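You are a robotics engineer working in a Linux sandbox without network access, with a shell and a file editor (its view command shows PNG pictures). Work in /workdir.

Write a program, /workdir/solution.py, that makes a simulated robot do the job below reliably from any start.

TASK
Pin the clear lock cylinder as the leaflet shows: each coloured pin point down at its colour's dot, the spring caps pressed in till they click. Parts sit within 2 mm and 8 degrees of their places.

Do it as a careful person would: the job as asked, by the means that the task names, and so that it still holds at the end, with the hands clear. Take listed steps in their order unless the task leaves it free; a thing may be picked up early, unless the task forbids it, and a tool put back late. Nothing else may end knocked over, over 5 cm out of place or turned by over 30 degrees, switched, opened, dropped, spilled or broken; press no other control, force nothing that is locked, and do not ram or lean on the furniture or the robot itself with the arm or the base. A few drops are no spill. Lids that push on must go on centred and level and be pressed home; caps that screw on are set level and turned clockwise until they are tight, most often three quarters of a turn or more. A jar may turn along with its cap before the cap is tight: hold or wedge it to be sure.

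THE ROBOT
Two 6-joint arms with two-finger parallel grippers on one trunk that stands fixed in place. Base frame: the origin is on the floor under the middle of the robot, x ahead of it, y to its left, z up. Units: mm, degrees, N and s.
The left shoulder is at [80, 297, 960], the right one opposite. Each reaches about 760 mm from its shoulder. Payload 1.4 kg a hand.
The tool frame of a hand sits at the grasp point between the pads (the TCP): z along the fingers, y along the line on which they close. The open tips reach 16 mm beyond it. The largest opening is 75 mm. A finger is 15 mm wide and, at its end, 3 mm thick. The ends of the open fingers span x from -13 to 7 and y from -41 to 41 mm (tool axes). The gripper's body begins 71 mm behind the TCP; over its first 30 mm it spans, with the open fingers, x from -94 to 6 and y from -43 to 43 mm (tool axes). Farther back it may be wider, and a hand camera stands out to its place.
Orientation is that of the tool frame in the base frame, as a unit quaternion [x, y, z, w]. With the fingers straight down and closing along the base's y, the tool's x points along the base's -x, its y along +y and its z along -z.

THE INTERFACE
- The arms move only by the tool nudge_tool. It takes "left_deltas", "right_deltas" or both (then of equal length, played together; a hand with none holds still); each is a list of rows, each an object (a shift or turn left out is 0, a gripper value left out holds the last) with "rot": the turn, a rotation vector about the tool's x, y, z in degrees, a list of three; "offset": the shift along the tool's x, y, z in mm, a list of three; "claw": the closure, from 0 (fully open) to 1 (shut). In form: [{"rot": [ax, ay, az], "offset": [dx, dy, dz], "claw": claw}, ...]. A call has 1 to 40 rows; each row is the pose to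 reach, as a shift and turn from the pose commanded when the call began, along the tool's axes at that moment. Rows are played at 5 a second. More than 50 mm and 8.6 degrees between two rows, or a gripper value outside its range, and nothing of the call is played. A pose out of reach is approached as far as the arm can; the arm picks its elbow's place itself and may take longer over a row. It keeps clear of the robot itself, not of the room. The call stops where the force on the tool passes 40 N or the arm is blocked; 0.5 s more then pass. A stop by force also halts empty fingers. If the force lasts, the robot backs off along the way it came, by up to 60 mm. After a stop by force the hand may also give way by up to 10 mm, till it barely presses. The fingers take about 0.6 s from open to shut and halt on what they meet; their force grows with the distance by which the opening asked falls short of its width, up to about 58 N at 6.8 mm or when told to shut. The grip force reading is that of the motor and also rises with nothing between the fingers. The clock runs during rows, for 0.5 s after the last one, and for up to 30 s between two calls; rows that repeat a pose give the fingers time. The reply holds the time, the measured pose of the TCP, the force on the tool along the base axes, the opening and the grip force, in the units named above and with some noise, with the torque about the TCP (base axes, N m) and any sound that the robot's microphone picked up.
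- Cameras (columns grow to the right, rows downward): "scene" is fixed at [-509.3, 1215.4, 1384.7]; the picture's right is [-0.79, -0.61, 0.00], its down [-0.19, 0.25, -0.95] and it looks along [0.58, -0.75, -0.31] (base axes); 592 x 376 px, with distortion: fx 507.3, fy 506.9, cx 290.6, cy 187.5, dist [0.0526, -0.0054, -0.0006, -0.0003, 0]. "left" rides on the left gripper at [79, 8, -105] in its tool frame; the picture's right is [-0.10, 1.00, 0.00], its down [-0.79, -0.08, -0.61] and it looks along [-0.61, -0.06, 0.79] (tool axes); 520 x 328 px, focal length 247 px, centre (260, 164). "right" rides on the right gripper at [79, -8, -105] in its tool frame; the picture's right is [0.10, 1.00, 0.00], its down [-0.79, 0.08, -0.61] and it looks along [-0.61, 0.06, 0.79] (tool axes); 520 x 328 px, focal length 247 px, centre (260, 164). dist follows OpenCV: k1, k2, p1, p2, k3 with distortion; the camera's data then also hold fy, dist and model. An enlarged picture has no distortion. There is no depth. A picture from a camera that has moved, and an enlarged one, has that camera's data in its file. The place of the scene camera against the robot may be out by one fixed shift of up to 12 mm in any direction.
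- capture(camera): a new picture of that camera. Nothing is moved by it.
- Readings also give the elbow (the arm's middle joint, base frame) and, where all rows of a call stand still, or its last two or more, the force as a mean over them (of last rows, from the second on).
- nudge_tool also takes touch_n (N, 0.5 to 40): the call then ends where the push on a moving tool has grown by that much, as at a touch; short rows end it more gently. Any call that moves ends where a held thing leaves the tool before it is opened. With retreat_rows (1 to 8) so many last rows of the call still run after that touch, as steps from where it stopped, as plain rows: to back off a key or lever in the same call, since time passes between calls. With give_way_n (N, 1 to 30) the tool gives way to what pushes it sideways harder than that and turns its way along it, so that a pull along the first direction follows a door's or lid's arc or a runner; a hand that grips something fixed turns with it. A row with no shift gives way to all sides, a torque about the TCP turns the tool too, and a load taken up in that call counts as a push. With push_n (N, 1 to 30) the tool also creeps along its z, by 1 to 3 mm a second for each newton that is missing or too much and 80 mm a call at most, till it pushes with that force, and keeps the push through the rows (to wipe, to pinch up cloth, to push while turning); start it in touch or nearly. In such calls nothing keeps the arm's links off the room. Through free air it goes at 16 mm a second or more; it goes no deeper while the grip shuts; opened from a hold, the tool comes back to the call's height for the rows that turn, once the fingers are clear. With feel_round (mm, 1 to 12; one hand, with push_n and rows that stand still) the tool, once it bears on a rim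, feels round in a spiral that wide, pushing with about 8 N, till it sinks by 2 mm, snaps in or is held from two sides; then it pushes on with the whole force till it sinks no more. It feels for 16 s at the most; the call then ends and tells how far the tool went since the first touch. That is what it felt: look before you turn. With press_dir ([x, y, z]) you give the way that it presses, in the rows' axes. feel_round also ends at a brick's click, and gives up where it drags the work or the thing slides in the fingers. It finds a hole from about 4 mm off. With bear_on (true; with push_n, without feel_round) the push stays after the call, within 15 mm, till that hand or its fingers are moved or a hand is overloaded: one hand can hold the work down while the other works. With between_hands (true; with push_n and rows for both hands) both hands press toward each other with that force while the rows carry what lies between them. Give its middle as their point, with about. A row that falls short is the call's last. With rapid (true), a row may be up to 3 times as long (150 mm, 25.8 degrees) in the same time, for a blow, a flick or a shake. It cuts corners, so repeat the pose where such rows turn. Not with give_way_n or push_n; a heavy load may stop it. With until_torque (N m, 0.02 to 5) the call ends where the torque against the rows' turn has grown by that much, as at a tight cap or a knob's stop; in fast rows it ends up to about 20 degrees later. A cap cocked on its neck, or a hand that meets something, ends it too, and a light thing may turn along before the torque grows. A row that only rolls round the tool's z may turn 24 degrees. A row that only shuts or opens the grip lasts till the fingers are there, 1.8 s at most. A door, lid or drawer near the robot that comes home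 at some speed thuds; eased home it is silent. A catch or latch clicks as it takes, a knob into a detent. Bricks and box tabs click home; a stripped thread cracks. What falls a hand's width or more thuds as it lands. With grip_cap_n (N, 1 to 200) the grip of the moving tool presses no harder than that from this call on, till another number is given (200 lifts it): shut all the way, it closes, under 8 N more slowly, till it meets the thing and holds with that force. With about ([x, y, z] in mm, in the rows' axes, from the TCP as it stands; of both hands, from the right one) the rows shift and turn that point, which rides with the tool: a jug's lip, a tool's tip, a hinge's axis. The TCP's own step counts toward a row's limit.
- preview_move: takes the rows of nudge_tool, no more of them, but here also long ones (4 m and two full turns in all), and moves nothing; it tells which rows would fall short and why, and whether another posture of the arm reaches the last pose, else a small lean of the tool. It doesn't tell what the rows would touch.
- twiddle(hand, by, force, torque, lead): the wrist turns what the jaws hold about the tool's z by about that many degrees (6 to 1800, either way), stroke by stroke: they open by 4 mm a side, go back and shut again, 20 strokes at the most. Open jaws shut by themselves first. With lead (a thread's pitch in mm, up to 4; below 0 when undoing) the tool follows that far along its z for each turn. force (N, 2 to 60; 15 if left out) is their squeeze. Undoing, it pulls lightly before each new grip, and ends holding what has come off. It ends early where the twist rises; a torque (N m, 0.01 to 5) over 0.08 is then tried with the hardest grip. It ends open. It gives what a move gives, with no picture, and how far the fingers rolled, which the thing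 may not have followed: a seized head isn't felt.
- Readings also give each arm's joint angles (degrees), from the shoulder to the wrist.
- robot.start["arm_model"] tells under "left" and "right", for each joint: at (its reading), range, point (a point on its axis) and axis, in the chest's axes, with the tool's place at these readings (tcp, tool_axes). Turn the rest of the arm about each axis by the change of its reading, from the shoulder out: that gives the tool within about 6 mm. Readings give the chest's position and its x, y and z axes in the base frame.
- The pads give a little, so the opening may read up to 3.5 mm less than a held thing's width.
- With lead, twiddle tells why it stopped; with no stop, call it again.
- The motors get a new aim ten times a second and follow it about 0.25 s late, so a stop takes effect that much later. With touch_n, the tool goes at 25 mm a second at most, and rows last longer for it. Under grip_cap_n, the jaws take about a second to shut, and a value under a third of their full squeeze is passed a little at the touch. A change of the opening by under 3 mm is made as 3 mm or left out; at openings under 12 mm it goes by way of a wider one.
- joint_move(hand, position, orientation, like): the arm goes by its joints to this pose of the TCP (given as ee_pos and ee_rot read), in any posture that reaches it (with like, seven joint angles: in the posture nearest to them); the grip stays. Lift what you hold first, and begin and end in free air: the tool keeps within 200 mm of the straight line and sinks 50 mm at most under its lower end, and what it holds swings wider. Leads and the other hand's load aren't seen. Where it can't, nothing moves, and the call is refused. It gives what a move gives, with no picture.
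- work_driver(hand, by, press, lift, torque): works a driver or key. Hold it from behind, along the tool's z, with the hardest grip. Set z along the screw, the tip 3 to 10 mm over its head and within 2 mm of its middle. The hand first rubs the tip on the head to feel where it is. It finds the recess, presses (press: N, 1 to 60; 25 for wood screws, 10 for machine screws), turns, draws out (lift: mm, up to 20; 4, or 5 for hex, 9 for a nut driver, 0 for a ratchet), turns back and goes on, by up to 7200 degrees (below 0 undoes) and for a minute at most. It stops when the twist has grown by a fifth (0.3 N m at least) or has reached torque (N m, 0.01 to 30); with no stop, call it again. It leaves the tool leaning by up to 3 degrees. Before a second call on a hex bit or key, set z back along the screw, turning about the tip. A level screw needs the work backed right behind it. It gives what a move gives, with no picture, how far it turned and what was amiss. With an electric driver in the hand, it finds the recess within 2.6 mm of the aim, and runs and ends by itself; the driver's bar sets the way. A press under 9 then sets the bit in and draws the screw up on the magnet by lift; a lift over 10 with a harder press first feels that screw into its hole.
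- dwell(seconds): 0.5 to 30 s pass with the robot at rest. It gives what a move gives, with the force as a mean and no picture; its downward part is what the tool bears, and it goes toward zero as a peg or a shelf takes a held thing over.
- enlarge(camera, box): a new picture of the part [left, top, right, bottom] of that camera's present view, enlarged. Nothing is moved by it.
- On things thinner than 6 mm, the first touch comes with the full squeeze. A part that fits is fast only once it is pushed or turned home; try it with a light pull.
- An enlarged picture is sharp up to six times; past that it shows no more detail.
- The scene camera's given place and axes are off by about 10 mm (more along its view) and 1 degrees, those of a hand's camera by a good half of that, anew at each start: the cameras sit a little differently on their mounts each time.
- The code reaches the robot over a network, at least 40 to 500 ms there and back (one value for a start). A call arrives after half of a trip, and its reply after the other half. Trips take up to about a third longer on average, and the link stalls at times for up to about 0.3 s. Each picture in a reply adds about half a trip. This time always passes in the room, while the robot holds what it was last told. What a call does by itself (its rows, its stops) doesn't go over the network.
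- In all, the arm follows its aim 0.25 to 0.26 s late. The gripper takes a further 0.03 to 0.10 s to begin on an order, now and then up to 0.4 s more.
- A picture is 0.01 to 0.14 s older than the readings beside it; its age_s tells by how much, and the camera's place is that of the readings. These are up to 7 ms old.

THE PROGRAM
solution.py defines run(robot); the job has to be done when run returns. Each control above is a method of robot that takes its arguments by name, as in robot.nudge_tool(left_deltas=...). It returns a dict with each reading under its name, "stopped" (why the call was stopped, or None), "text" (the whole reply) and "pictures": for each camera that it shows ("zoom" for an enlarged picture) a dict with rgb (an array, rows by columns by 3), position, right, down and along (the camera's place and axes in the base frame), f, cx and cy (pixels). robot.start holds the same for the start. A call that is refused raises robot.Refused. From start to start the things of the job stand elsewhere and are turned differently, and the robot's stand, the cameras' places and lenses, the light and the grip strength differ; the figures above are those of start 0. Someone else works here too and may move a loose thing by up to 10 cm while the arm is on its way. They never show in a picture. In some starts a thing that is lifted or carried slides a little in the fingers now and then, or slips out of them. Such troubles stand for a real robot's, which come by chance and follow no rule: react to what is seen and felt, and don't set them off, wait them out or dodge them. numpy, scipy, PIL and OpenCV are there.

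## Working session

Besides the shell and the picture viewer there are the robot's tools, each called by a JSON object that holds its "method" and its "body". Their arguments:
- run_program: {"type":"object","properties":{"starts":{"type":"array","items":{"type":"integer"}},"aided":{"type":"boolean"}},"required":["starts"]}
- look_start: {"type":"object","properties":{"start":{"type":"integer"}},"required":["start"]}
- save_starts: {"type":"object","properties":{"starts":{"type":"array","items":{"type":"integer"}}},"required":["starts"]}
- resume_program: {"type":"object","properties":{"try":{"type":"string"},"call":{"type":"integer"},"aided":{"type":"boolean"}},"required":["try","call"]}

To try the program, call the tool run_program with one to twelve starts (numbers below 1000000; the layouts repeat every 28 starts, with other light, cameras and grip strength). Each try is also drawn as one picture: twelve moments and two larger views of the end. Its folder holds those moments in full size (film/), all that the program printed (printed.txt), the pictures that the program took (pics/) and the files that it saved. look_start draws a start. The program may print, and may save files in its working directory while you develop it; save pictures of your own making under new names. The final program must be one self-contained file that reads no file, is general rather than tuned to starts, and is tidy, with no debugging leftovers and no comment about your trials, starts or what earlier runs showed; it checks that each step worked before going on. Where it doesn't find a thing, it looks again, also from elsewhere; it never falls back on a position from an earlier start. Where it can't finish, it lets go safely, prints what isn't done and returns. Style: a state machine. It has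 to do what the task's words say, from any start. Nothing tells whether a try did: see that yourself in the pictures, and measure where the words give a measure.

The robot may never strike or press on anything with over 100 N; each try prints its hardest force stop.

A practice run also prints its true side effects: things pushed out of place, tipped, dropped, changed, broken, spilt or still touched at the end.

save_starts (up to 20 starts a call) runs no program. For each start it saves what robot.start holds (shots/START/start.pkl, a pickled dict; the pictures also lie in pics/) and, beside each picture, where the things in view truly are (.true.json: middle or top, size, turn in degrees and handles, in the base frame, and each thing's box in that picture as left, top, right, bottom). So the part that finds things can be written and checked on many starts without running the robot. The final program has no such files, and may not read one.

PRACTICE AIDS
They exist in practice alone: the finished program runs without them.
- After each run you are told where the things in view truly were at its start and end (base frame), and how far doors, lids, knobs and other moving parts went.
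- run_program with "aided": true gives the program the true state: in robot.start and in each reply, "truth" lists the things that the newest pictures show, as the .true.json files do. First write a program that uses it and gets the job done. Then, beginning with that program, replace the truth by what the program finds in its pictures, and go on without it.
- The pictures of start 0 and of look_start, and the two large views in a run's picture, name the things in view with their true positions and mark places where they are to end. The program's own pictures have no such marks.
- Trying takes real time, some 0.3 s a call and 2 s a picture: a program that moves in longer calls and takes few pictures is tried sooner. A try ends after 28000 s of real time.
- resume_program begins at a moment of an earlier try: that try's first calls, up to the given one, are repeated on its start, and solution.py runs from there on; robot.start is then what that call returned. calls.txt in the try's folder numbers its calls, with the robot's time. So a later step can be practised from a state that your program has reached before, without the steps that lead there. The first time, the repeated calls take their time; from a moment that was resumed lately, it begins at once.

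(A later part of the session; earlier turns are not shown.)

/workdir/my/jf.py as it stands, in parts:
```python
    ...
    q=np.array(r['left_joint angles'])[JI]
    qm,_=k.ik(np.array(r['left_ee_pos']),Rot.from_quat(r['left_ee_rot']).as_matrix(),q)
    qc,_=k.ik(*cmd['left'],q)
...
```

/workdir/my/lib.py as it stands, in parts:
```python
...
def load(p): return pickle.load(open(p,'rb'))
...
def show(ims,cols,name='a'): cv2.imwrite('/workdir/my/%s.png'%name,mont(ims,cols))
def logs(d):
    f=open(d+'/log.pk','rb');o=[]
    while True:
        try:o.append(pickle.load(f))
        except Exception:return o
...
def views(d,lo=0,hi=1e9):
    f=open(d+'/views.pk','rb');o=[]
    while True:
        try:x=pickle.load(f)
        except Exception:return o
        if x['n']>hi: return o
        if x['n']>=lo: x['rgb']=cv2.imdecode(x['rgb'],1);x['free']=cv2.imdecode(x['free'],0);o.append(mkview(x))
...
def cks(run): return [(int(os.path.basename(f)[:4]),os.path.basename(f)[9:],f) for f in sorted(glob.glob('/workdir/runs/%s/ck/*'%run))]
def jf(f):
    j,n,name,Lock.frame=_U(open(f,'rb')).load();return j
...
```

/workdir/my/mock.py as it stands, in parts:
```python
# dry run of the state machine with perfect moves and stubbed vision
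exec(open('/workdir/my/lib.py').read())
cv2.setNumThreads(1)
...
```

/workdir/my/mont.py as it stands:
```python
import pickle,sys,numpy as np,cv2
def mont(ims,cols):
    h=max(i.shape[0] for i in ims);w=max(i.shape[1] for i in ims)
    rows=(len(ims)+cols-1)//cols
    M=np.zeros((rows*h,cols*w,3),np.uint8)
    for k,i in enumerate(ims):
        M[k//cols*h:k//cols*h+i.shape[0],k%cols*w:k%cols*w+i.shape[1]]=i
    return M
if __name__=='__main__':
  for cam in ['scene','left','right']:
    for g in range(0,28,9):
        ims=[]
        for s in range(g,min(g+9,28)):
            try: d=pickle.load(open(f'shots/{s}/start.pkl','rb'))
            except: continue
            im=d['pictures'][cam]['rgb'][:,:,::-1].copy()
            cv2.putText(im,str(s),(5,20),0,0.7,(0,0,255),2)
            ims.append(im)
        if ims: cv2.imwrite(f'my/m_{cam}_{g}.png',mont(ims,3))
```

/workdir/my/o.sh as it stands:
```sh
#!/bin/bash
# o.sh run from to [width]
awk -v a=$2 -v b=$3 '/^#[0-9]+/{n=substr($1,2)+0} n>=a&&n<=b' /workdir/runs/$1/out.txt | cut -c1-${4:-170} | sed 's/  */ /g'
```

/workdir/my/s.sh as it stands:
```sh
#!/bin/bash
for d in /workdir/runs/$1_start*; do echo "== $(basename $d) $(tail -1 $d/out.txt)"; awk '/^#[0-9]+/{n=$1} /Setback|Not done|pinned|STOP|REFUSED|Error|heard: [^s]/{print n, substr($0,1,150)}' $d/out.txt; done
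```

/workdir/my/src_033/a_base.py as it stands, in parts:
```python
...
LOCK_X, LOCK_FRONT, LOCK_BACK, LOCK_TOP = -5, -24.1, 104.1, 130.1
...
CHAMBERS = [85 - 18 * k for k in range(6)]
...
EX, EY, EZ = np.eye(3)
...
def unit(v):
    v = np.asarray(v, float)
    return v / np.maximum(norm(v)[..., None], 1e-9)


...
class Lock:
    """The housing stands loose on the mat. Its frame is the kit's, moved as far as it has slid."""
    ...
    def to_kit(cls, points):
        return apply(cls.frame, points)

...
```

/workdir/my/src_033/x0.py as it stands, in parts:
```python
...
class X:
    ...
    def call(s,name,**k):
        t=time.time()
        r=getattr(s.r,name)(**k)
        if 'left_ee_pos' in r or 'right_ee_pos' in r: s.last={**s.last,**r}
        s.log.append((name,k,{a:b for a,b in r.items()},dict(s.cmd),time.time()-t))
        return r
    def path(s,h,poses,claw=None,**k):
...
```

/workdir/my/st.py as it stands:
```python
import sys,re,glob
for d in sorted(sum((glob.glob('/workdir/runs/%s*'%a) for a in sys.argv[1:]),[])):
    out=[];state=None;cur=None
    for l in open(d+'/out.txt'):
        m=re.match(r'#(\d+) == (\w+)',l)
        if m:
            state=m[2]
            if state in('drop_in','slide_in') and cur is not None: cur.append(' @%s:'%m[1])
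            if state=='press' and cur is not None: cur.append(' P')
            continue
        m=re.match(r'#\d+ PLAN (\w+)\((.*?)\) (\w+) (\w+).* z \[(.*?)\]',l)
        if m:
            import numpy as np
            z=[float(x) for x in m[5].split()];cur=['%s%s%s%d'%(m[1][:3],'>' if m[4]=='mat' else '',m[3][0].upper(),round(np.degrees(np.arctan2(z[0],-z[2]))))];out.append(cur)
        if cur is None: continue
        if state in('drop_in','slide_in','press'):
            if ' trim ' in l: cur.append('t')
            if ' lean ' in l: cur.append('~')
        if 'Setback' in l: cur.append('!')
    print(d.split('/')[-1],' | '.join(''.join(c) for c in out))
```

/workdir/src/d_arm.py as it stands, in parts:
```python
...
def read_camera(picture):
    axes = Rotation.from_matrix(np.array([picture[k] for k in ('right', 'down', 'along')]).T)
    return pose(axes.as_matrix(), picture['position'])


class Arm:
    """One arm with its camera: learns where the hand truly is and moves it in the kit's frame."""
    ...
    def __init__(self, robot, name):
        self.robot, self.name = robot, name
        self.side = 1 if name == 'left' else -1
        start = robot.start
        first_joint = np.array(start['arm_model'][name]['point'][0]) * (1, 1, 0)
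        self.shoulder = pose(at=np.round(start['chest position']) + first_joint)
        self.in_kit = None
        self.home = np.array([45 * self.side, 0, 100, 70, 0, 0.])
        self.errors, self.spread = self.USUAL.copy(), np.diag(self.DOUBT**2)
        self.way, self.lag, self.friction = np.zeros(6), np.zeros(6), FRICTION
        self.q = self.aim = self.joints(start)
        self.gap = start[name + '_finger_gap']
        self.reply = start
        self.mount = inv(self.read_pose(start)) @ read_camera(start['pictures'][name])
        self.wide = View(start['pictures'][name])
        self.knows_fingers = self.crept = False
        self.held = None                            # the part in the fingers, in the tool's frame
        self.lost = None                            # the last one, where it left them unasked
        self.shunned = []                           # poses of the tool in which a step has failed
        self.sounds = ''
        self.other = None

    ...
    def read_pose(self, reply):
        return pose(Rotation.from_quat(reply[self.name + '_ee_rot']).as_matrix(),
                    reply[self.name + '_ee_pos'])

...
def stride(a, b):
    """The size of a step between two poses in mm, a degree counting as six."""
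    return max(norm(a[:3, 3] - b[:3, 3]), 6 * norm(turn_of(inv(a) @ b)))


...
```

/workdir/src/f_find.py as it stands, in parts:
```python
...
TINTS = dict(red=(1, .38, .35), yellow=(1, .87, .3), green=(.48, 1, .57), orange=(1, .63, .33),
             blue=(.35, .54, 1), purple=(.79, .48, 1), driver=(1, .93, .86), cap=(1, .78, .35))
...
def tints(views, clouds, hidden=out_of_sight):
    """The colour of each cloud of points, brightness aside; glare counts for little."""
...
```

{"method": "run_program", "body": {"starts": [10,18,4,22,1,3]}}

```text
start 10: the program ran to its end; ended at 1746 s after 1210 calls; force stops 0; side effects: none; picture: runs/034_start10/film.png
truly, at the start (base frame, mm): cylinder core middle [430.0, -233.0, 777.0], turned -9.0 degrees; giant key middle [582.0, -131.0, 780.0], turned -90.0 degrees; green key pin middle [351.0, 250.0, 763.0], turned -11.0 degrees; driver pin middle [513.0, 443.0, 750.0], turned -173.0 degrees; purple key pin middle [440.0, 235.0, 768.0], turned -90.0 degrees; driver pin middle [500.0, 297.0, 761.0], turned 68.0 degrees; orange key pin middle [453.0, 402.0, 754.0], turned -105.0 degrees; driver pin middle [478.0, 236.0, 761.0], turned -22.0 degrees; red key pin middle [401.0, 425.0, 750.0], turned -125.0 degrees; driver pin middle [615.0, 431.0, 750.0], turned -39.0 degrees; yellow key pin middle [361.0, 301.0, 762.0], turned -50.0 degrees; driver pin middle [554.0, 290.0, 761.0], turned -133.0 degrees; blue key pin middle [440.0, 290.0, 766.0], turned -90.0 degrees; driver pin middle [583.0, 235.0, 761.0], turned -90.0 degrees; spring cap middle [352.0, 175.0, 758.0], turned 43.0 degrees; spring cap middle [378.0, 126.0, 771.0], turned -90.0 degrees
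truly, at the end (base frame, mm): cylinder core middle [494.0, 82.0, 798.0], turned -90.0 degrees; giant key middle [494.0, 50.0, 793.0], turned -90.0 degrees; green key pin middle [494.0, 135.0, 810.0], turned -4.0 degrees; driver pin middle [495.0, 135.0, 833.0], turned 141.0 degrees; purple key pin middle [495.0, 118.0, 806.0], turned -104.0 degrees; driver pin middle [495.0, 99.0, 833.0], turned 48.0 degrees; orange key pin middle [494.0, 100.0, 809.0], turned -151.0 degrees; driver pin middle [495.0, 81.0, 833.0], turned -34.0 degrees; red key pin middle [494.0, 82.0, 813.0], turned -156.0 degrees; driver pin middle [495.0, 117.0, 833.0], turned -75.0 degrees; yellow key pin middle [495.0, 63.0, 812.0], turned 14.0 degrees; driver pin middle [494.0, 63.0, 833.0], turned -173.0 degrees; blue key pin middle [495.0, 46.0, 807.0], turned -121.0 degrees; driver pin middle [495.0, 45.0, 833.0], turned -119.0 degrees; spring cap middle [495.0, 136.0, 863.0], turned 141.0 degrees; spring cap middle [495.0, 118.0, 863.0], turned -62.0 degrees

start 18: the program ran to its end; ended at 1680 s after 1327 calls; force stops 0; side effects: none; picture: runs/034_start18/film.png
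truly, at the start (base frame, mm): cylinder core middle [316.0, -309.0, 777.0], turned 16.0 degrees; giant key middle [532.0, -281.0, 780.0], turned -90.0 degrees; green key pin middle [332.0, 85.0, 763.0], turned -90.0 degrees; driver pin middle [491.0, 263.0, 750.0], turned 150.0 degrees; purple key pin middle [390.0, 85.0, 768.0], turned -90.0 degrees; driver pin middle [447.0, 100.0, 761.0], turned -126.0 degrees; orange key pin middle [430.0, 215.0, 765.0], turned 83.0 degrees; driver pin middle [453.0, 43.0, 761.0], turned -19.0 degrees; red key pin middle [343.0, 271.0, 750.0], turned -64.0 degrees; driver pin middle [562.0, 194.0, 761.0], turned 54.0 degrees; yellow key pin middle [367.0, 136.0, 762.0], turned 13.0 degrees; driver pin middle [533.0, 140.0, 761.0], turned -90.0 degrees; blue key pin middle [414.0, 154.0, 766.0], turned 128.0 degrees; driver pin middle [533.0, 85.0, 761.0], turned -90.0 degrees; spring cap middle [328.0, 18.0, 771.0], turned -90.0 degrees; spring cap middle [328.0, -24.0, 771.0], turned -90.0 degrees
truly, at the end (base frame, mm): cylinder core middle [445.0, -69.0, 798.0], turned -90.0 degrees; giant key middle [444.0, -101.0, 793.0], turned -90.0 degrees; green key pin middle [444.0, -14.0, 810.0], turned -88.0 degrees; driver pin middle [444.0, -14.0, 833.0], turned 121.0 degrees; purple key pin middle [445.0, -32.0, 806.0], turned -102.0 degrees; driver pin middle [444.0, -33.0, 833.0], turned -141.0 degrees; orange key pin middle [445.0, -51.0, 809.0], turned 52.0 degrees; driver pin middle [445.0, -50.0, 833.0], turned -8.0 degrees; red key pin middle [445.0, -69.0, 813.0], turned -92.0 degrees; driver pin middle [444.0, -87.0, 833.0], turned 16.0 degrees; yellow key pin middle [445.0, -86.0, 812.0], turned -15.0 degrees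; driver pin middle [445.0, -68.0, 833.0], turned -109.0 degrees; blue key pin middle [445.0, -105.0, 807.0], turned 117.0 degrees; driver pin middle [445.0, -105.0, 833.0], turned -130.0 degrees; spring cap middle [445.0, -15.0, 863.0], turned -46.0 degrees; spring cap middle [445.0, -33.0, 863.0], turned -48.0 degrees

start 4: the program ran to its end; ended at 1810 s after 1227 calls; force stops 0; side effects: none; picture: runs/034_start4/film.png
truly, at the start (base frame, mm): cylinder core middle [461.0, -386.0, 777.0], turned 73.0 degrees; giant key middle [582.0, -331.0, 780.0], turned -90.0 degrees; green key pin middle [375.0, -1.0, 763.0], turned -20.0 degrees; driver pin middle [559.0, 158.0, 761.0], turned 39.0 degrees; purple key pin middle [440.0, 35.0, 768.0], turned -90.0 degrees; driver pin middle [493.0, 100.0, 757.0], turned 71.0 degrees; orange key pin middle [464.0, 203.0, 754.0], turned -29.0 degrees; driver pin middle [501.0, 53.0, 761.0], turned -6.0 degrees; red key pin middle [379.0, 198.0, 750.0], turned -28.0 degrees; driver pin middle [619.0, 228.0, 750.0], turned -27.0 degrees; yellow key pin middle [346.0, 120.0, 762.0], turned -136.0 degrees; driver pin middle [583.0, 90.0, 761.0], turned -90.0 degrees; blue key pin middle [440.0, 90.0, 766.0], turned -90.0 degrees; driver pin middle [612.0, 13.0, 761.0], turned 117.0 degrees; spring cap middle [378.0, -32.0, 771.0], turned -90.0 degrees; spring cap middle [348.0, -73.0, 758.0], turned 107.0 degrees
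truly, at the end (base frame, mm): cylinder core middle [494.0, -118.0, 798.0], turned -90.0 degrees; giant key middle [494.0, -150.0, 793.0], turned -90.0 degrees; green key pin middle [495.0, -64.0, 810.0], turned -45.0 degrees; driver pin middle [494.0, -82.0, 833.0], turned 15.0 degrees; purple key pin middle [494.0, -83.0, 806.0], turned -110.0 degrees; driver pin middle [494.0, -154.0, 833.0], turned 9.0 degrees; orange key pin middle [494.0, -100.0, 809.0], turned -29.0 degrees; driver pin middle [495.0, -65.0, 833.0], turned -39.0 degrees; red key pin middle [494.0, -118.0, 813.0], turned -105.0 degrees; driver pin middle [495.0, -100.0, 833.0], turned -57.0 degrees; yellow key pin middle [495.0, -137.0, 812.0], turned -165.0 degrees; driver pin middle [495.0, -136.0, 833.0], turned -123.0 degrees; blue key pin middle [494.0, -154.0, 807.0], turned -103.0 degrees; driver pin middle [495.0, -119.0, 833.0], turned 98.0 degrees; spring cap middle [494.0, -82.0, 863.0], turned -92.0 degrees; spring cap middle [494.0, -64.0, 863.0], turned 125.0 degrees

start 22: the program ran to its end; ended at 1877 s after 1408 calls; force stops 0; side effects: none; picture: runs/034_start22/film.png
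truly, at the start (base frame, mm): cylinder core middle [489.0, -408.0, 777.0], turned -156.0 degrees; giant key middle [582.0, -331.0, 780.0], turned -90.0 degrees; green key pin middle [344.0, 24.0, 763.0], turned -87.0 degrees; driver pin middle [534.0, 171.0, 761.0], turned 170.0 degrees; purple key pin middle [440.0, 35.0, 768.0], turned -90.0 degrees; driver pin middle [498.0, 55.0, 761.0], turned 55.0 degrees; orange key pin middle [480.0, 206.0, 754.0], turned 34.0 degrees; driver pin middle [525.0, 35.0, 761.0], turned -90.0 degrees; red key pin middle [387.0, 239.0, 750.0], turned -127.0 degrees; driver pin middle [570.0, 219.0, 750.0], turned -92.0 degrees; yellow key pin middle [355.0, 127.0, 762.0], turned 112.0 degrees; driver pin middle [611.0, 50.0, 761.0], turned 165.0 degrees; blue key pin middle [469.0, 65.0, 766.0], turned 145.0 degrees; driver pin middle [583.0, 35.0, 761.0], turned -90.0 degrees; spring cap middle [420.0, -3.0, 758.0], turned 42.0 degrees; spring cap middle [378.0, -74.0, 771.0], turned -90.0 degrees
truly, at the end (base frame, mm): cylinder core middle [494.0, -118.0, 798.0], turned -90.0 degrees; giant key middle [493.0, -150.0, 793.0], turned -90.0 degrees; green key pin middle [495.0, -64.0, 810.0], turned -117.0 degrees; driver pin middle [494.0, -82.0, 833.0], turned 154.0 degrees; purple key pin middle [494.0, -81.0, 806.0], turned -106.0 degrees; driver pin middle [493.0, -154.0, 833.0], turned -25.0 degrees; orange key pin middle [494.0, -100.0, 809.0], turned 4.0 degrees; driver pin middle [494.0, -136.0, 833.0], turned -107.0 degrees; red key pin middle [494.0, -118.0, 813.0], turned -166.0 degrees; driver pin middle [494.0, -64.0, 833.0], turned -122.0 degrees; yellow key pin middle [493.0, -136.0, 812.0], turned 77.0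 degrees; driver pin middle [493.0, -100.0, 833.0], turned 156.0 degrees; blue key pin middle [493.0, -153.0, 807.0], turned 136.0 degrees; driver pin middle [494.0, -117.0, 833.0], turned -108.0 degrees; spring cap middle [494.0, -64.0, 863.0], turned 108.0 degrees; spring cap middle [494.0, -82.0, 863.0], turned -141.0 degrees

start 1: the program ran to its end; ended at 2778 s after 2506 calls; force stops 0; side effects: none; picture: runs/034_start1/film.png
truly, at the start (base frame, mm): cylinder core middle [579.0, -310.0, 777.0], turned 21.0 degrees; giant key middle [682.0, -231.0, 780.0], turned -90.0 degrees; green key pin middle [455.0, 113.0, 763.0], turned -65.0 degrees; driver pin middle [621.0, 301.0, 746.0], turned -6.0 degrees; purple key pin middle [540.0, 135.0, 768.0], turned -90.0 degrees; driver pin middle [650.0, 210.0, 761.0], turned 1.0 degrees; orange key pin middle [500.0, 287.0, 765.0], turned -112.0 degrees; driver pin middle [562.0, 95.0, 761.0], turned 44.0 degrees; red key pin middle [482.0, 245.0, 760.0], turned -90.0 degrees; driver pin middle [674.0, 305.0, 746.0], turned -179.0 degrees; yellow key pin middle [461.0, 204.0, 762.0], turned 48.0 degrees; driver pin middle [683.0, 190.0, 761.0], turned -90.0 degrees; blue key pin middle [540.0, 190.0, 766.0], turned -90.0 degrees; driver pin middle [691.0, 103.0, 761.0], turned 25.0 degrees; spring cap middle [478.0, 68.0, 771.0], turned -90.0 degrees; spring cap middle [396.0, 57.0, 747.0], turned -19.0 degrees
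truly, at the end (base frame, mm): cylinder core middle [594.0, -18.0, 798.0], turned -90.0 degrees; giant key middle [595.0, -50.0, 793.0], turned -90.0 degrees; green key pin middle [594.0, 36.0, 810.0], turned -76.0 degrees; driver pin middle [594.0, -37.0, 833.0], turned 11.0 degrees; purple key pin middle [595.0, 18.0, 806.0], turned -133.0 degrees; driver pin middle [595.0, 18.0, 833.0], turned -17.0 degrees; orange key pin middle [594.0, 0.0, 809.0], turned -113.0 degrees; driver pin middle [594.0, 35.0, 833.0], turned 37.0 degrees; red key pin middle [595.0, -18.0, 813.0], turned -102.0 degrees; driver pin middle [595.0, -55.0, 833.0], turned -135.0 degrees; yellow key pin middle [594.0, -36.0, 812.0], turned 27.0 degrees; driver pin middle [594.0, -18.0, 833.0], turned -102.0 degrees; blue key pin middle [595.0, -54.0, 807.0], turned -157.0 degrees; driver pin middle [595.0, -1.0, 833.0], turned 11.0 degrees; spring cap middle [594.0, 18.0, 863.0], turned -103.0 degrees; spring cap middle [594.0, 36.0, 863.0], turned 107.0 degrees

start 3: the program ran to its end; ended at 2021 s after 1192 calls; force stops 1, the hardest at 40 N; side effects: none; picture: runs/034_start3/film.png
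truly, at the start (base frame, mm): cylinder core middle [492.0, -418.0, 778.0], turned -159.0 degrees; giant key middle [632.0, -331.0, 780.0], turned -90.0 degrees; green key pin middle [402.0, 41.0, 763.0], turned -79.0 degrees; driver pin middle [526.0, 216.0, 750.0], turned -104.0 degrees; purple key pin middle [490.0, 35.0, 768.0], turned -90.0 degrees; driver pin middle [547.0, 75.0, 761.0], turned -132.0 degrees; orange key pin middle [458.0, 229.0, 754.0], turned -33.0 degrees; driver pin middle [525.0, 41.0, 761.0], turned 82.0 degrees; red key pin middle [429.0, 202.0, 746.0], turned 5.0 degrees; driver pin middle [659.0, 170.0, 761.0], turned 16.0 degrees; yellow key pin middle [417.0, 109.0, 762.0], turned 20.0 degrees; driver pin middle [658.0, 68.0, 761.0], turned -44.0 degrees; blue key pin middle [490.0, 90.0, 766.0], turned -90.0 degrees; driver pin middle [602.0, 5.0, 761.0], turned -140.0 degrees; spring cap middle [403.0, -16.0, 758.0], turned -88.0 degrees; spring cap middle [428.0, -74.0, 771.0], turned -90.0 degrees
truly, at the end (base frame, mm): cylinder core middle [545.0, -118.0, 798.0], turned -90.0 degrees; giant key middle [544.0, -150.0, 793.0], turned -90.0 degrees; green key pin middle [545.0, -64.0, 810.0], turned -106.0 degrees; driver pin middle [545.0, -64.0, 833.0], turned -125.0 degrees; purple key pin middle [545.0, -82.0, 806.0], turned -109.0 degrees; driver pin middle [544.0, -83.0, 833.0], turned -152.0 degrees; orange key pin middle [544.0, -100.0, 809.0], turned -57.0 degrees; driver pin middle [545.0, -119.0, 833.0], turned 71.0 degrees; red key pin middle [545.0, -119.0, 813.0], turned -95.0 degrees; driver pin middle [544.0, -154.0, 833.0], turned -1.0 degrees; yellow key pin middle [545.0, -136.0, 812.0], turned -14.0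 degrees; driver pin middle [545.0, -136.0, 833.0], turned -60.0 degrees; blue key pin middle [545.0, -154.0, 807.0], turned -109.0 degrees; driver pin middle [544.0, -101.0, 833.0], turned -149.0 degrees; spring cap middle [545.0, -65.0, 863.0], turned -161.0 degrees; spring cap middle [545.0, -83.0, 863.0], turned -112.0 degrees
```

```bash
cd /workdir; my/s.sh 034; python3 my/st.py 034_start10 034_start18 034_start4 034_start22 034_start1 034_start3 | cut -c1-900
```

```text
== 034_start1 calls 2506 real 2901 cpu 297
#889 Setback: no green is found within reach
#1082 Setback: no green is found within reach
#1264 Setback: no green is found within reach
#1447 Setback: no green is found within reach
#1630 Setback: no green is found within reach
#1806 #1806 STOP stopped in row 4 (left hand): the held thing left the tool; the commanded pose is now the measured one []
#1806 Setback: the driver slipped out of the fingers
#1938 Setback: the driver lies otherwise than was thought
#2505 The cylinder is pinned.
== 034_start10 calls 1210 real 2026 cpu 179
#433 Setback: the yellow is not where it was seen
#1209 The cylinder is pinned.
== 034_start18 calls 1327 real 1850 cpu 209
#834 Setback: no green is found within reach
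#1008 #1008 STOP None ["left hand out of reach, approached as far as the arm can: row 28 (row 28: the arm would meet the robot's body; short by 4.0 mm and 3
#1008 Setback: the left arm was stopped on its way
#1326 The cylinder is pinned.
== 034_start22 calls 1408 real 2106 cpu 185
#784 Setback: the driver is not where it was seen
#956 Setback: the driver lies otherwise than was thought
#1407 The cylinder is pinned.
== 034_start3 calls 1192 real 2084 cpu 173
#259 Setback: the cap is not where it was seen
#962 #962 STOP stopped in row 8 (right hand): the held thing left the tool; the commanded pose is now the measured one []
#962 Setback: the cap slipped out of the fingers
#1102 #1102 STOP stopped in row 3 (left hand): the force on the tool passed its limit at 40 N (the readings are from after the stop); the commanded pose is 
#1132 Setback: the cap lies otherwise than was thought
#1191 The cylinder is pinned.
== 034_start4 calls 1227 real 2039 cpu 210
#1014 Setback: the cap lies otherwise than was thought
#1089 Setback: the cap lies otherwise than was thought
#1226 The cylinder is pinned.
034_start1 capL-65 @321:t~ | cor>R180 | corR13 @387:t~~ | keyR59 @444:t~ | yelL50 @499:t~ | bluL50 @536:t~ | purL45 @569:t~ | oraL45 @603:t | greL40 @638:t~ | redL45 @669:t~!!!!! | driL40 @1671:t~~ | driL40 @1707:t~ | driL50 @1743:t~ | driL45 @1775:t~ | driL85! | driL45 @1883:t~ | dri>L90 | driL85! | driR-55 @1969:t~~t~~t~~ | capL85 @2058:t~~t~~t Pt~~~~ | capL80 @2149:t~ Pt~~~~ | capR60 @2211:t~~t~~t~~t~ Pt~~~ | capR35 @2325:t~ Pt~~~ | capR40 @2389:t~~t~ Pt~~~ | capR40 @2464:t Pt~~~
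034_start10 capR60 @275:t~~ | cor>R0 | corR0 @338:t~~~~t~~ | keyR43 @399:t~ | yelL15! | bluL25 @483:t~~ | greL25 @502:t~ | purL25 @525:t~ | oraL25 @558:t~~ | redL10 @583:t~ | yelL60 @617:t~~ | driL5 @655:t~~t~~t~ | driL20 @712:t~~ | driL10 @737:t~~t~~t~ | driL10 @793:t~ | driL15 @826:t~ | driL15 @859:t~ | capR60 @909:t~~ Pt~~~~ | capL50 @963:t~ Pt~~~~ | capL15 @999:t~ Pt~~~~ | capL10 @1042:t Pt~~~ | capL15 @1092:t~ Pt~~~~ | cap>R90 | capR85 @1175:t Pt~~~~
034_start10 capR60 @275:t~~ | cor>R0 | corR0 @338:t~~~~t~~ | keyR43 @399:t~ | yelL15! | bluL25 @483:t~~ | greL25 @502:t~ | purL25 @525:t~ | oraL25 @558:t~~ | redL10 @583:t~ | yelL60 @617:t~~ | driL5 @655:t~~t~~t~ | driL20 @712:t~~ | driL10 @737:t~~t~~t~ | driL10 @793:t~ | driL15 @826:t~ | driL15 @859:t~ | capR60 @909:t~~ Pt~~~~ | capL50 @963:t~ Pt~~~~ | capL15 @999:t~ Pt~~~~ | capL10 @1042:t Pt~~~ | capL15 @1092:t~ Pt~~~~ | cap>R90 | capR85 @1175:t Pt~~~~
034_start18 cor>R-122 | corR0 @357:t~~ | keyR43 @414:t~ | yelR20 @467:t~ | bluL30 @497:t | greL25 @522:t~ | redL25 @558:t~ | oraL25 @585:t~ | purL25 @607:t~! | driL15 @864:t~ | driL20 @884:t~ | driL45 @918:t | driL25 @938:t | driL25 @959:t~ | driL30 @987:t | capL80! | capR-55 @1039:t Pt~~~~ | capR15 @1088:t Pt~~~~ | capL20 @1136:t~ Pt~~~ | capL20 @1178:t Pt~~~~ | capL25 @1220:t Pt~~~~ | cap>R0 | capR80 @1292:t~ Pt~~~~
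034_start18 cor>R-122 | corR0 @357:t~~ | keyR43 @414:t~ | yelR20 @467:t~ | bluL30 @497:t | greL25 @522:t~ | redL25 @558:t~ | oraL25 @585:t~ | purL25 @607:t~! | driL15 @864:t~ | driL20 @884:t~ | driL45 @918:t | driL25 @938:t | driL25 @959:t~ | driL30 @987:t | capL80! | capR-55 @1039:t Pt~~~~ | capR15 @1088:t Pt~~~~ | capL20 @1136:t~ Pt~~~ | capL20 @1178:t Pt~~~~ | capL25 @1220:t Pt~~~~ | cap>R0 | capR80 @1292:t~ Pt~~~~
034_start22 capR65 @330:t | capR-65 @368:t | corR0 @405:t~ | keyR49 @453:t~~~~ | yelR15 @512:t~ | bluR25 @550:t | purR25 @583:t | redR40 @614:t~ | greR25 @649:t~ | oraL40 @683:t~ | driL30 @731:t~ | driL35 @764:t~ | driR25! | driL35 @867:t~ | driL40 @901:t~ | driR30 @937:t | driL65! | driL85 @983:t~~t~~t~~t | capR80 @1089:t~~ Pt~~~~ | capL90 @1148:t Pt~~~~ | capR15 @1205:t Pt~~~~ | capR20 @1254:t Pt~~~~ | capR20 @1309:t~ Pt~~~ | capR15 @1365:t~ Pt~~~~
034_start3 capR25! | corR0 @330:t~ | keyR59 @366:t~ | yelR25 @414:t~ | purR30 @440:t~ | bluR30 @472:t~ | greR30 @499:t~ | oraR50 @534:t~ | redL90 @574:t~~ | driL45 @623:t~ | driR40 @652:t | driL45 @685:t~ | driR30 @713:t~ | driL50 @742:t~ | driL55 @770:t~ | capL75 @812:t Pt~~~ | capR30 @854:t~ Pt~~~~ | capR25 @901:t~ Pt~~~ | capR25 @931:t~ Pt~~~~ | cap>R90! | capL85 @1042:t~~t~~t Pt~~~~ | cap>R90 | capR85! | capR85 @1156:t Pt~~~~
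034_start4 corR0 @284:t~ | keyR43 @342:t~ | bluR25 @397:t~ | purR25 @435:t~ | greR20 @466:t~ | yelR15 @500:t~ | redR35 @536:t~~ | oraL35 @571:t~ | driR25 @611:t~ | driL35 @640:t | driL35 @675:t~ | driL40 @711:t~ | driL40 @746:t~ | dri>L95 | driL85 @800:t~~t~~t | capL60 @882:t~~ Pt~~~~ | capR15 @924:t~ Pt~~~~ | capR15 @961:t~ Pt~~~~ | cap>R90 | capR80! | capR80 @1038:t~~ Pt~~~~ | cap>R0 | capR80! | capR65 @1117:t~~ Pt~~~~ | cap>R0 | capR80 @1194:t~ Pt~~~~
```

```bash
cd /workdir && export OMP_NUM_THREADS=1 OPENBLAS_NUM_THREADS=1 && cat > my/t.py <<'EOF'
exec(open('/workdir/my/lib.py').read())
L=logs('runs/034_start10')
print(collections.Counter(n for n,k,r in L))
print(''.join(n[0] for n,k,r in L[:330]))
import glob
F=sorted(glob.glob('runs/034_start10/pics/*.json'));print(len(F),F[:3])
for f in F[:1]+[f for f in F if 'zoom' in f][:2]: print(f,open(f).read().replace('\n','').replace(' ',''))
s=L[0][2];p=s['pictures']['left'];print({k:v for k,v in p.items() if k!='rgb'},s['left_ee_rot'],s['left_ee_pos'])
print(L[20][2]['left_ee_rot'])
EOF
python3 my/t.py; my/o.sh 034_start1 680 720 140 | grep -v "glide\|trim\|grip"; my/o.sh 034_start18 620 665 140 | grep "inlock\|=="
```

```text
Counter({'nudge_tool': 558, 'enlarge': 315, 'capture': 176, 'dwell': 159, 'joint_move': 2, 'start': 1})
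sjnjnncncdcncdcdcncdcdcdncncdcdcdncdcdcdncdcnenenncncncdcdcdncdcncdcdcdncncdcdcdncdcdcdncnenenneeeedeeeedeeeedneeeedeeeedeeeedneeeeneeeedeeeedeeeedneeeedeeeedeeeednneeeedeeeedeeeedneeeedeeeedeeeedneeeedeeeedeeeednneeeedeeeedeeeedneeeeneeeedeeeedeeeedncencedcedcednnnnnnncedceennnnnnnnnnnceennnnnnncdcdcdeennnnnnceedceedceednnnnnnn
494 ['runs/034_start10/pics/000_left.json', 'runs/034_start10/pics/000_right.json', 'runs/034_start10/pics/000_scene.json']
runs/034_start10/pics/000_left.json {"position":[214.9,273.0,1100.7],"right":[0.0986,0.9951,-0.0082],"down":[0.7768,-0.0717,0.6257],"along":[0.622,-0.0681,-0.78],"f":246.7,"cx":260.0,"cy":164.0,"age_s":0.104}
runs/034_start10/pics/055_zoom.json {"position":[180.6,111.6,1012.0],"right":[-0.166,0.9717,0.1678],"down":[0.4819,-0.0686,0.8735],"along":[0.8604,0.2259,-0.4569],"f":539.5,"cx":260.0,"cy":118.1,"age_s":0.123}
runs/034_start10/pics/057_zoom.json {"position":[180.5,111.5,1012.1],"right":[-0.1658,0.9718,0.1677],"down":[0.4818,-0.0686,0.8736],"along":[0.8605,0.2257,-0.4568],"f":539.5,"cx":260.0,"cy":118.1,"age_s":0.104}
{'position': array([ 214.9,  273. , 1100.7]), 'right': array([ 0.1 ,  1.  , -0.01]), 'down': array([ 0.78, -0.07,  0.63]), 'along': array([ 0.62, -0.07, -0.78]), 'f': 246.7, 'cx': 260.0, 'cy': 164.0, 'age_s': 0.104} [0.001, 1.0, -0.005, 0.008] [296.1, 265.1, 997.1]
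#689 loc left OK 0.8 [ 0.3 -0.1 -0.3] lock [-0.2 0. 0. ]
#689 inlock False 0.43 green(-5.3,85.5,70.2 h101 t0)
#689 inlock True 0.58 purple(-5.2,67.4,66.3 h69 t0)
#689 inlock True 0.71 orange(-5.3,49.5,68.7 h146 t0)
#689 inlock True 0.6 red(-5.2,31.5,73.6 h78 t0)
#689 inlock True 0.81 yellow(-5.2,13.2,71.8 h167 t0)
#689 inlock True 0.59 blue(-5.0,-4.4,67.5 h64 t0)
#702 loc left OK 0.85 [ 0.1 0.4 -0.1] lock [-0.2 0.1 0. ]
#702 inlock False 0.4 green(-5.5,85.6,70.4 h140 t0)
#702 inlock False 0.52 purple(-5.2,67.3,66.3 h32 t0)
#702 inlock True 0.69 orange(-5.5,49.7,68.8 h154 t0)
#702 inlock True 0.62 red(-5.3,31.6,73.7 h27 t0)
#702 inlock False 0.52 yellow(-5.2,13.3,71.9 h140 t0)
#702 inlock False 0.54 blue(-5.2,-4.3,67.6 h87 t0)
#715 loc left OK 0.86 [ 0.2 0.3 -0.3] lock [-0.2 0.2 -0.1]
#715 inlock False 0.34 green(-5.1,85.5,70.1 h80 t0)
#715 inlock False 0.45 purple(-5.0,67.7,66.2 h78 t0)
#715 inlock False 0.49 orange(-5.2,49.5,68.6 h128 t0)
#715 inlock False 0.46 red(-5.0,31.8,73.5 h61 t0)
#715 inlock True 0.7 yellow(-5.2,13.3,71.8 h113 t0)
#715 inlock False 0.39 blue(-5.0,-4.2,67.4 h60 t0)
#715 == survey t=875
#629 inlock False 0.54 green(-5.4,85.5,70.3 h117 t0)
#629 inlock True 0.66 purple(-5.4,67.7,65.9 h119 t0)
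#629 inlock True 0.86 orange(-5.3,49.7,69.3 h109 t0)
#629 inlock True 0.75 red(-5.3,31.3,73.8 h-121 t0)
#629 inlock True 0.92 yellow(-5.2,13.7,72.2 h126 t0)
#629 inlock True 0.93 blue(-5.3,-4.6,67.6 h-9 t0)
#642 inlock False 0.46 green(-5.3,85.5,70.5 h137 t0)
#642 inlock False 0.51 purple(-5.4,67.7,66.0 h128 t0)
#642 inlock True 0.74 orange(-5.2,49.5,69.2 h45 t0)
#642 inlock True 0.76 red(-5.1,31.2,73.6 h-24 t0)
#642 inlock True 0.73 yellow(-5.2,13.5,72.2 h70 t0)
#642 inlock True 0.7 blue(-5.1,-4.7,67.6 h-2 t0)
#655 inlock False 0.52 green(-5.2,85.4,70.4 h138 t0)
#655 inlock True 0.66 purple(-5.2,67.7,65.9 h129 t0)
#655 inlock True 0.73 orange(-5.1,49.9,69.2 h76 t0)
#655 inlock True 0.76 red(-5.2,31.5,73.7 h-25 t0)
#655 inlock True 0.86 yellow(-5.1,13.8,72.1 h51 t0)
#655 inlock True 0.81 blue(-5.2,-4.5,67.6 h-31 t0)
#655 == survey t=796Traceback (most recent call last):
  File "/workdir/my/t.py", line 9, in <module>
    print(L[20][2]['left_ee_rot'])
          ~~~~~~~~^^^^^^^^^^^^^^^
KeyError: 'left_ee_rot'
```

```bash
cd /workdir && export OMP_NUM_THREADS=1 OPENBLAS_NUM_THREADS=1 && cat > my/t.py <<'EOF'
exec(open('/workdir/my/lib.py').read())
for run in('034_start10','034_start1','034_start3'):
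    L=logs('runs/'+run);F=sorted(glob.glob('runs/%s/pics/*.json'%run),key=lambda f:int(os.path.basename(f).split('_')[0]))[3:]
    rb=type('R',(),dict(start=L[0][2]));A={n:Arm(rb,n) for n in('left','right')};last=L[0][2];S=[];i=0;prev=''
    for n,(name,k,r) in enumerate(L):
        if 'left_ee_rot' in r: last=r
        if name in('capture','enlarge') and i<len(F):
            a=A[k['camera']];p=json.load(open(F[i]));i+=1
            if prev=='nudge_tool': S.append(stride(read_camera(p),a.read_pose(last)@a.mount))
        prev=name
    print(len(F),np.sort(S)[-25:],np.median(S))
ims=[]
for run,n in(('034_start1',689),('034_start18',629)):
    V=[v for v in views('runs/'+run,n-3,n) if v.f>300][-2:]
    ims+=[v.rgb[::-1,::-1,::-1].copy() for v in V]
show(ims,2)
EOF
python3 my/t.py
```

```text
491 [1.16 1.17 1.24 1.28 1.33 1.37 1.37 1.38 1.4  1.45 1.47 1.5  1.61 1.61 1.63 1.65 1.66 1.72 1.81 1.92 2.1  2.18 2.48 2.56 4.33] 0.8585581429007206
1344 [1.73 1.76 1.77 1.79 1.8  1.82 1.83 1.85 1.86 1.86 1.86 1.86 1.87 1.89 1.9  1.91 1.93 1.93 1.93 1.98 2.03 2.1  2.19 2.56 2.71] 1.277220320147824
513 [1.15 1.16 1.17 1.19 1.26 1.31 1.34 1.34 1.34 1.4  1.48 1.52 1.57 1.61 1.65 1.68 1.7  1.79 1.8  1.83 1.85 1.89 1.93 2.2  3.21] 0.8330742020814919
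```

View /workdir/my/a.png

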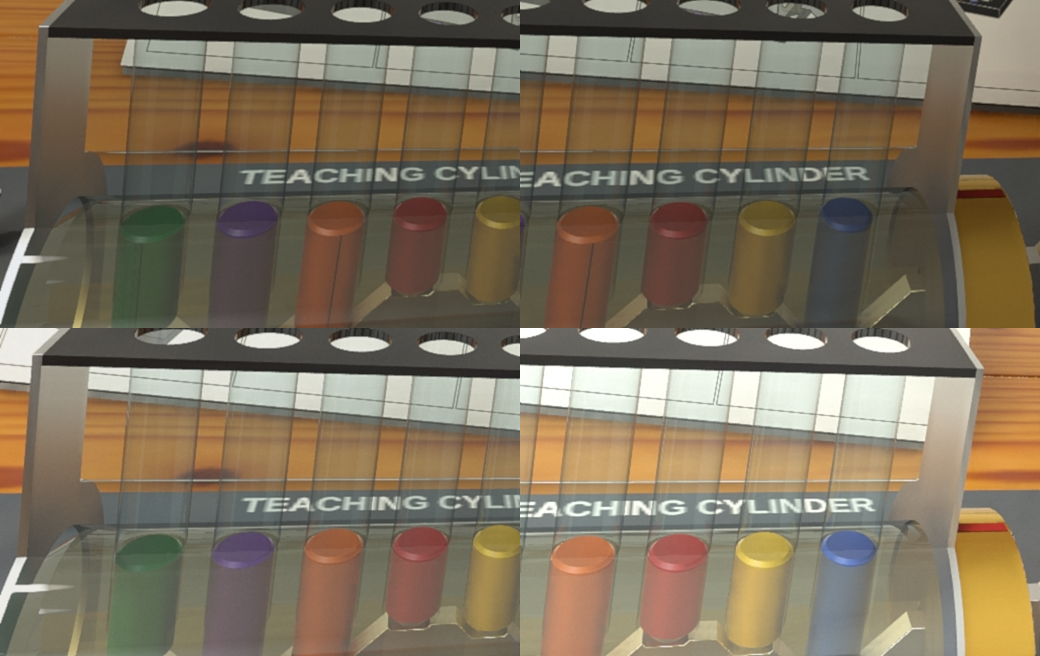

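```bash
cd /workdir && export OMP_NUM_THREADS=1 OPENBLAS_NUM_THREADS=1 && for d in runs/03[24]_start*; do echo -n "$(basename $d): "; grep "inlock.*\(driver\|cap\)" $d/out.txt | awk '{printf "%s%s%s ", substr($5,1,1), substr($3,1,1), $4}' | cut -c1-330; echo; done; cat > my/t.py <<'EOF'
exec(open('/workdir/my/lib.py').read())
import re
def tinge(views,colour,top):
    disc=np.random.default_rng(0).uniform(-1,1,(30,3))*(3,1,0)
    seen=np.log(tints(views,Lock.to_kit(top+disc+np.array([-2,2,-9,9])[:,None,None]*EY),lambda p,e:np.zeros(len(p),bool)))
    w=np.log(TINTS[colour]);return (seen[:2]-seen[2:]).mean(0)@unit(w-w.mean())
for d in sorted(glob.glob('runs/03[24]_start*')):
    T=open(d+'/out.txt').read()
    N=[int(x) for x in re.findall(r'#(\d+) +inlock \w+ \S+ green',T)][:3]
    for n in N:
        V=[v for v in views(d,n-3,n) if v.f>300][-2:];c=[c for c in cks(d[5:]) if c[0]>=n][0];j=jf(c[2])
        print(d[5:],n,np.array([tinge(V,c,np.array([LOCK_X,y,83])) for c,y in zip(j.dots,CHAMBERS)]),'off',np.array([tinge(V,c,np.array([LOCK_X,y,105])) for c,y in zip(j.dots,CHAMBERS)]))
    n=[c for c in cks(d[5:]) if c[1]=='check_seat'][-1][0];c=[c for c in cks(d[5:]) if c[0]>n][0];j=jf(c[2]);V=views(d,n,c[0])[-2:]
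    print('   empty',np.array([tinge(V,c,np.array([LOCK_X,y,83])) for c,y in zip(j.dots,CHAMBERS)]))
EOF
python3 my/t.py
```

```text
032_start10: dT0.94 dT0.96 dT0.96 dT0.96 dT0.91 dT0.91 

032_start12: dT0.87 dT0.86 dT0.82 dT0.84 dT0.88 dT0.88 cT0.88 cT0.76 cT0.81 cT0.89 cT0.89 cT0.85 

032_start13: dT0.85 dT0.84 dT0.9 dT0.92 dT0.89 dT0.89 cT0.93 cT0.89 cT0.94 cT0.96 cT0.94 cT0.95 

032_start18: 
032_start4: dT0.94 dT0.94 dT0.96 dT0.92 dT0.93 dT0.97 

032_start6: dT0.88 dT0.84 dT0.88 dT0.91 dT0.89 dT0.85 cT0.91 cT0.9 cT0.89 cT0.96 cT0.96 cT0.95 

034_start1: dT0.92 dT0.88 dT0.87 dT0.91 dT0.92 dT0.91 cT0.85 cT0.91 cT0.89 cT0.92 cT0.9 cT0.88 

034_start10: dT0.93 dT0.93 dT0.95 dT0.91 dT0.89 dT0.94 cT0.93 cT0.9 cT0.85 cT0.9 cT0.9 cT0.94 

034_start18: dT0.88 dT0.86 dT0.89 dT0.86 dT0.88 dT0.9 cT0.94 cT0.85 cT0.85 cT0.93 cT0.92 cT0.95 

034_start22: dT0.89 dT0.87 dT0.87 dT0.89 dT0.91 dT0.89 cT0.91 cT0.79 cT0.85 cT0.9 cT0.92 cT0.92 

034_start3: dT0.85 dT0.87 dT0.89 dT0.89 dT0.9 dT0.91 cT0.89 cT0.85 cT0.91 cT0.95 cT0.95 cT0.95 

034_start4: dT0.92 dT0.95 dT0.95 dT0.95 dT0.94 dT0.91 cT0.92 cT0.83 cT0.89 cT0.93 cT0.94 cT0.95 

032_start10 322 [0.21 0.37 0.51 0.47 0.49 0.46] off [ 0.02  0.   -0.03 -0.04 -0.03  0.23]
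   empty [-0.   -0.06  0.15  0.03  0.04  0.12]
032_start12 293 [0.19 0.32 0.46 0.44 0.48 0.43] off [ 0.02 -0.   -0.03 -0.04 -0.03  0.04]
   empty [-0.01 -0.02  0.16  0.03  0.01  0.06]
032_start13 306 [0.23 0.39 0.55 0.52 0.55 0.52] off [ 0.06  0.26 -0.19 -0.14 -0.18  0.23]
   empty [ 0.   -0.02  0.14 -0.    0.01  0.07]
   empty [-0.   -0.03  0.11 -0.01  0.    0.1 ]
032_start4 312 [0.16 0.32 0.45 0.46 0.51 0.51] off [ 0.02  0.   -0.04 -0.04 -0.03  0.04]
   empty [ 0.   -0.1   0.07  0.1   0.07  0.08]
032_start6 419 [0.21 0.36 0.52 0.49 0.52 0.48] off [ 0.05  0.15 -0.2  -0.14 -0.19  0.23]
   empty [-0.02  0.01  0.12  0.   -0.01  0.05]
034_start1 689 [0.27 0.38 0.52 0.46 0.47 0.44] off [ 0.01  0.09 -0.19 -0.17 -0.21  0.2 ]
034_start1 702 [0.23 0.35 0.5  0.44 0.44 0.34] off [-0.    0.03 -0.15 -0.13 -0.12  0.09]
034_start1 715 [0.17 0.31 0.44 0.44 0.51 0.52] off [ 0.01  0.1  -0.22 -0.19 -0.2   0.05]
   empty [-0.01 -0.02  0.17  0.01  0.    0.06]
034_start10 633 [0.21 0.36 0.5  0.46 0.47 0.45] off [ 0.02  0.01 -0.04 -0.04 -0.03  0.22]
   empty [-0.   -0.05  0.16  0.03  0.03  0.1 ]
034_start18 629 [0.2  0.35 0.47 0.46 0.51 0.51] off [ 0.02  0.08 -0.18 -0.16 -0.18  0.14]
034_start18 642 [0.14 0.27 0.43 0.41 0.38 0.31] off [-0.01  0.01 -0.07 -0.05 -0.02  0.04]
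034_start18 655 [0.2  0.36 0.48 0.47 0.54 0.58] off [ 0.02  0.08 -0.2  -0.17 -0.18  0.03]
   empty [ 0.   -0.    0.14  0.05  0.08  0.1 ]
034_start22 705 [0.17 0.31 0.45 0.46 0.52 0.51] off [ 0.02  0.09 -0.18 -0.15 -0.17  0.14]
   empty [-0.01  0.    0.04  0.    0.01  0.07]
034_start3 588 [0.17 0.32 0.43 0.41 0.47 0.48] off [ 0.02  0.   -0.04 -0.05 -0.04  0.06]
034_start3 601 [0.14 0.25 0.35 0.31 0.31 0.34] off [ 0.01  0.02 -0.03 -0.03 -0.05  0.03]
   empty [ 0.   -0.01  0.08  0.13  0.07  0.05]
034_start4 584 [0.16 0.32 0.44 0.45 0.5  0.5 ] off [ 0.02 -0.   -0.04 -0.04 -0.03  0.04]
   empty [ 0.   -0.11  0.07  0.12  0.07  0.08]
```

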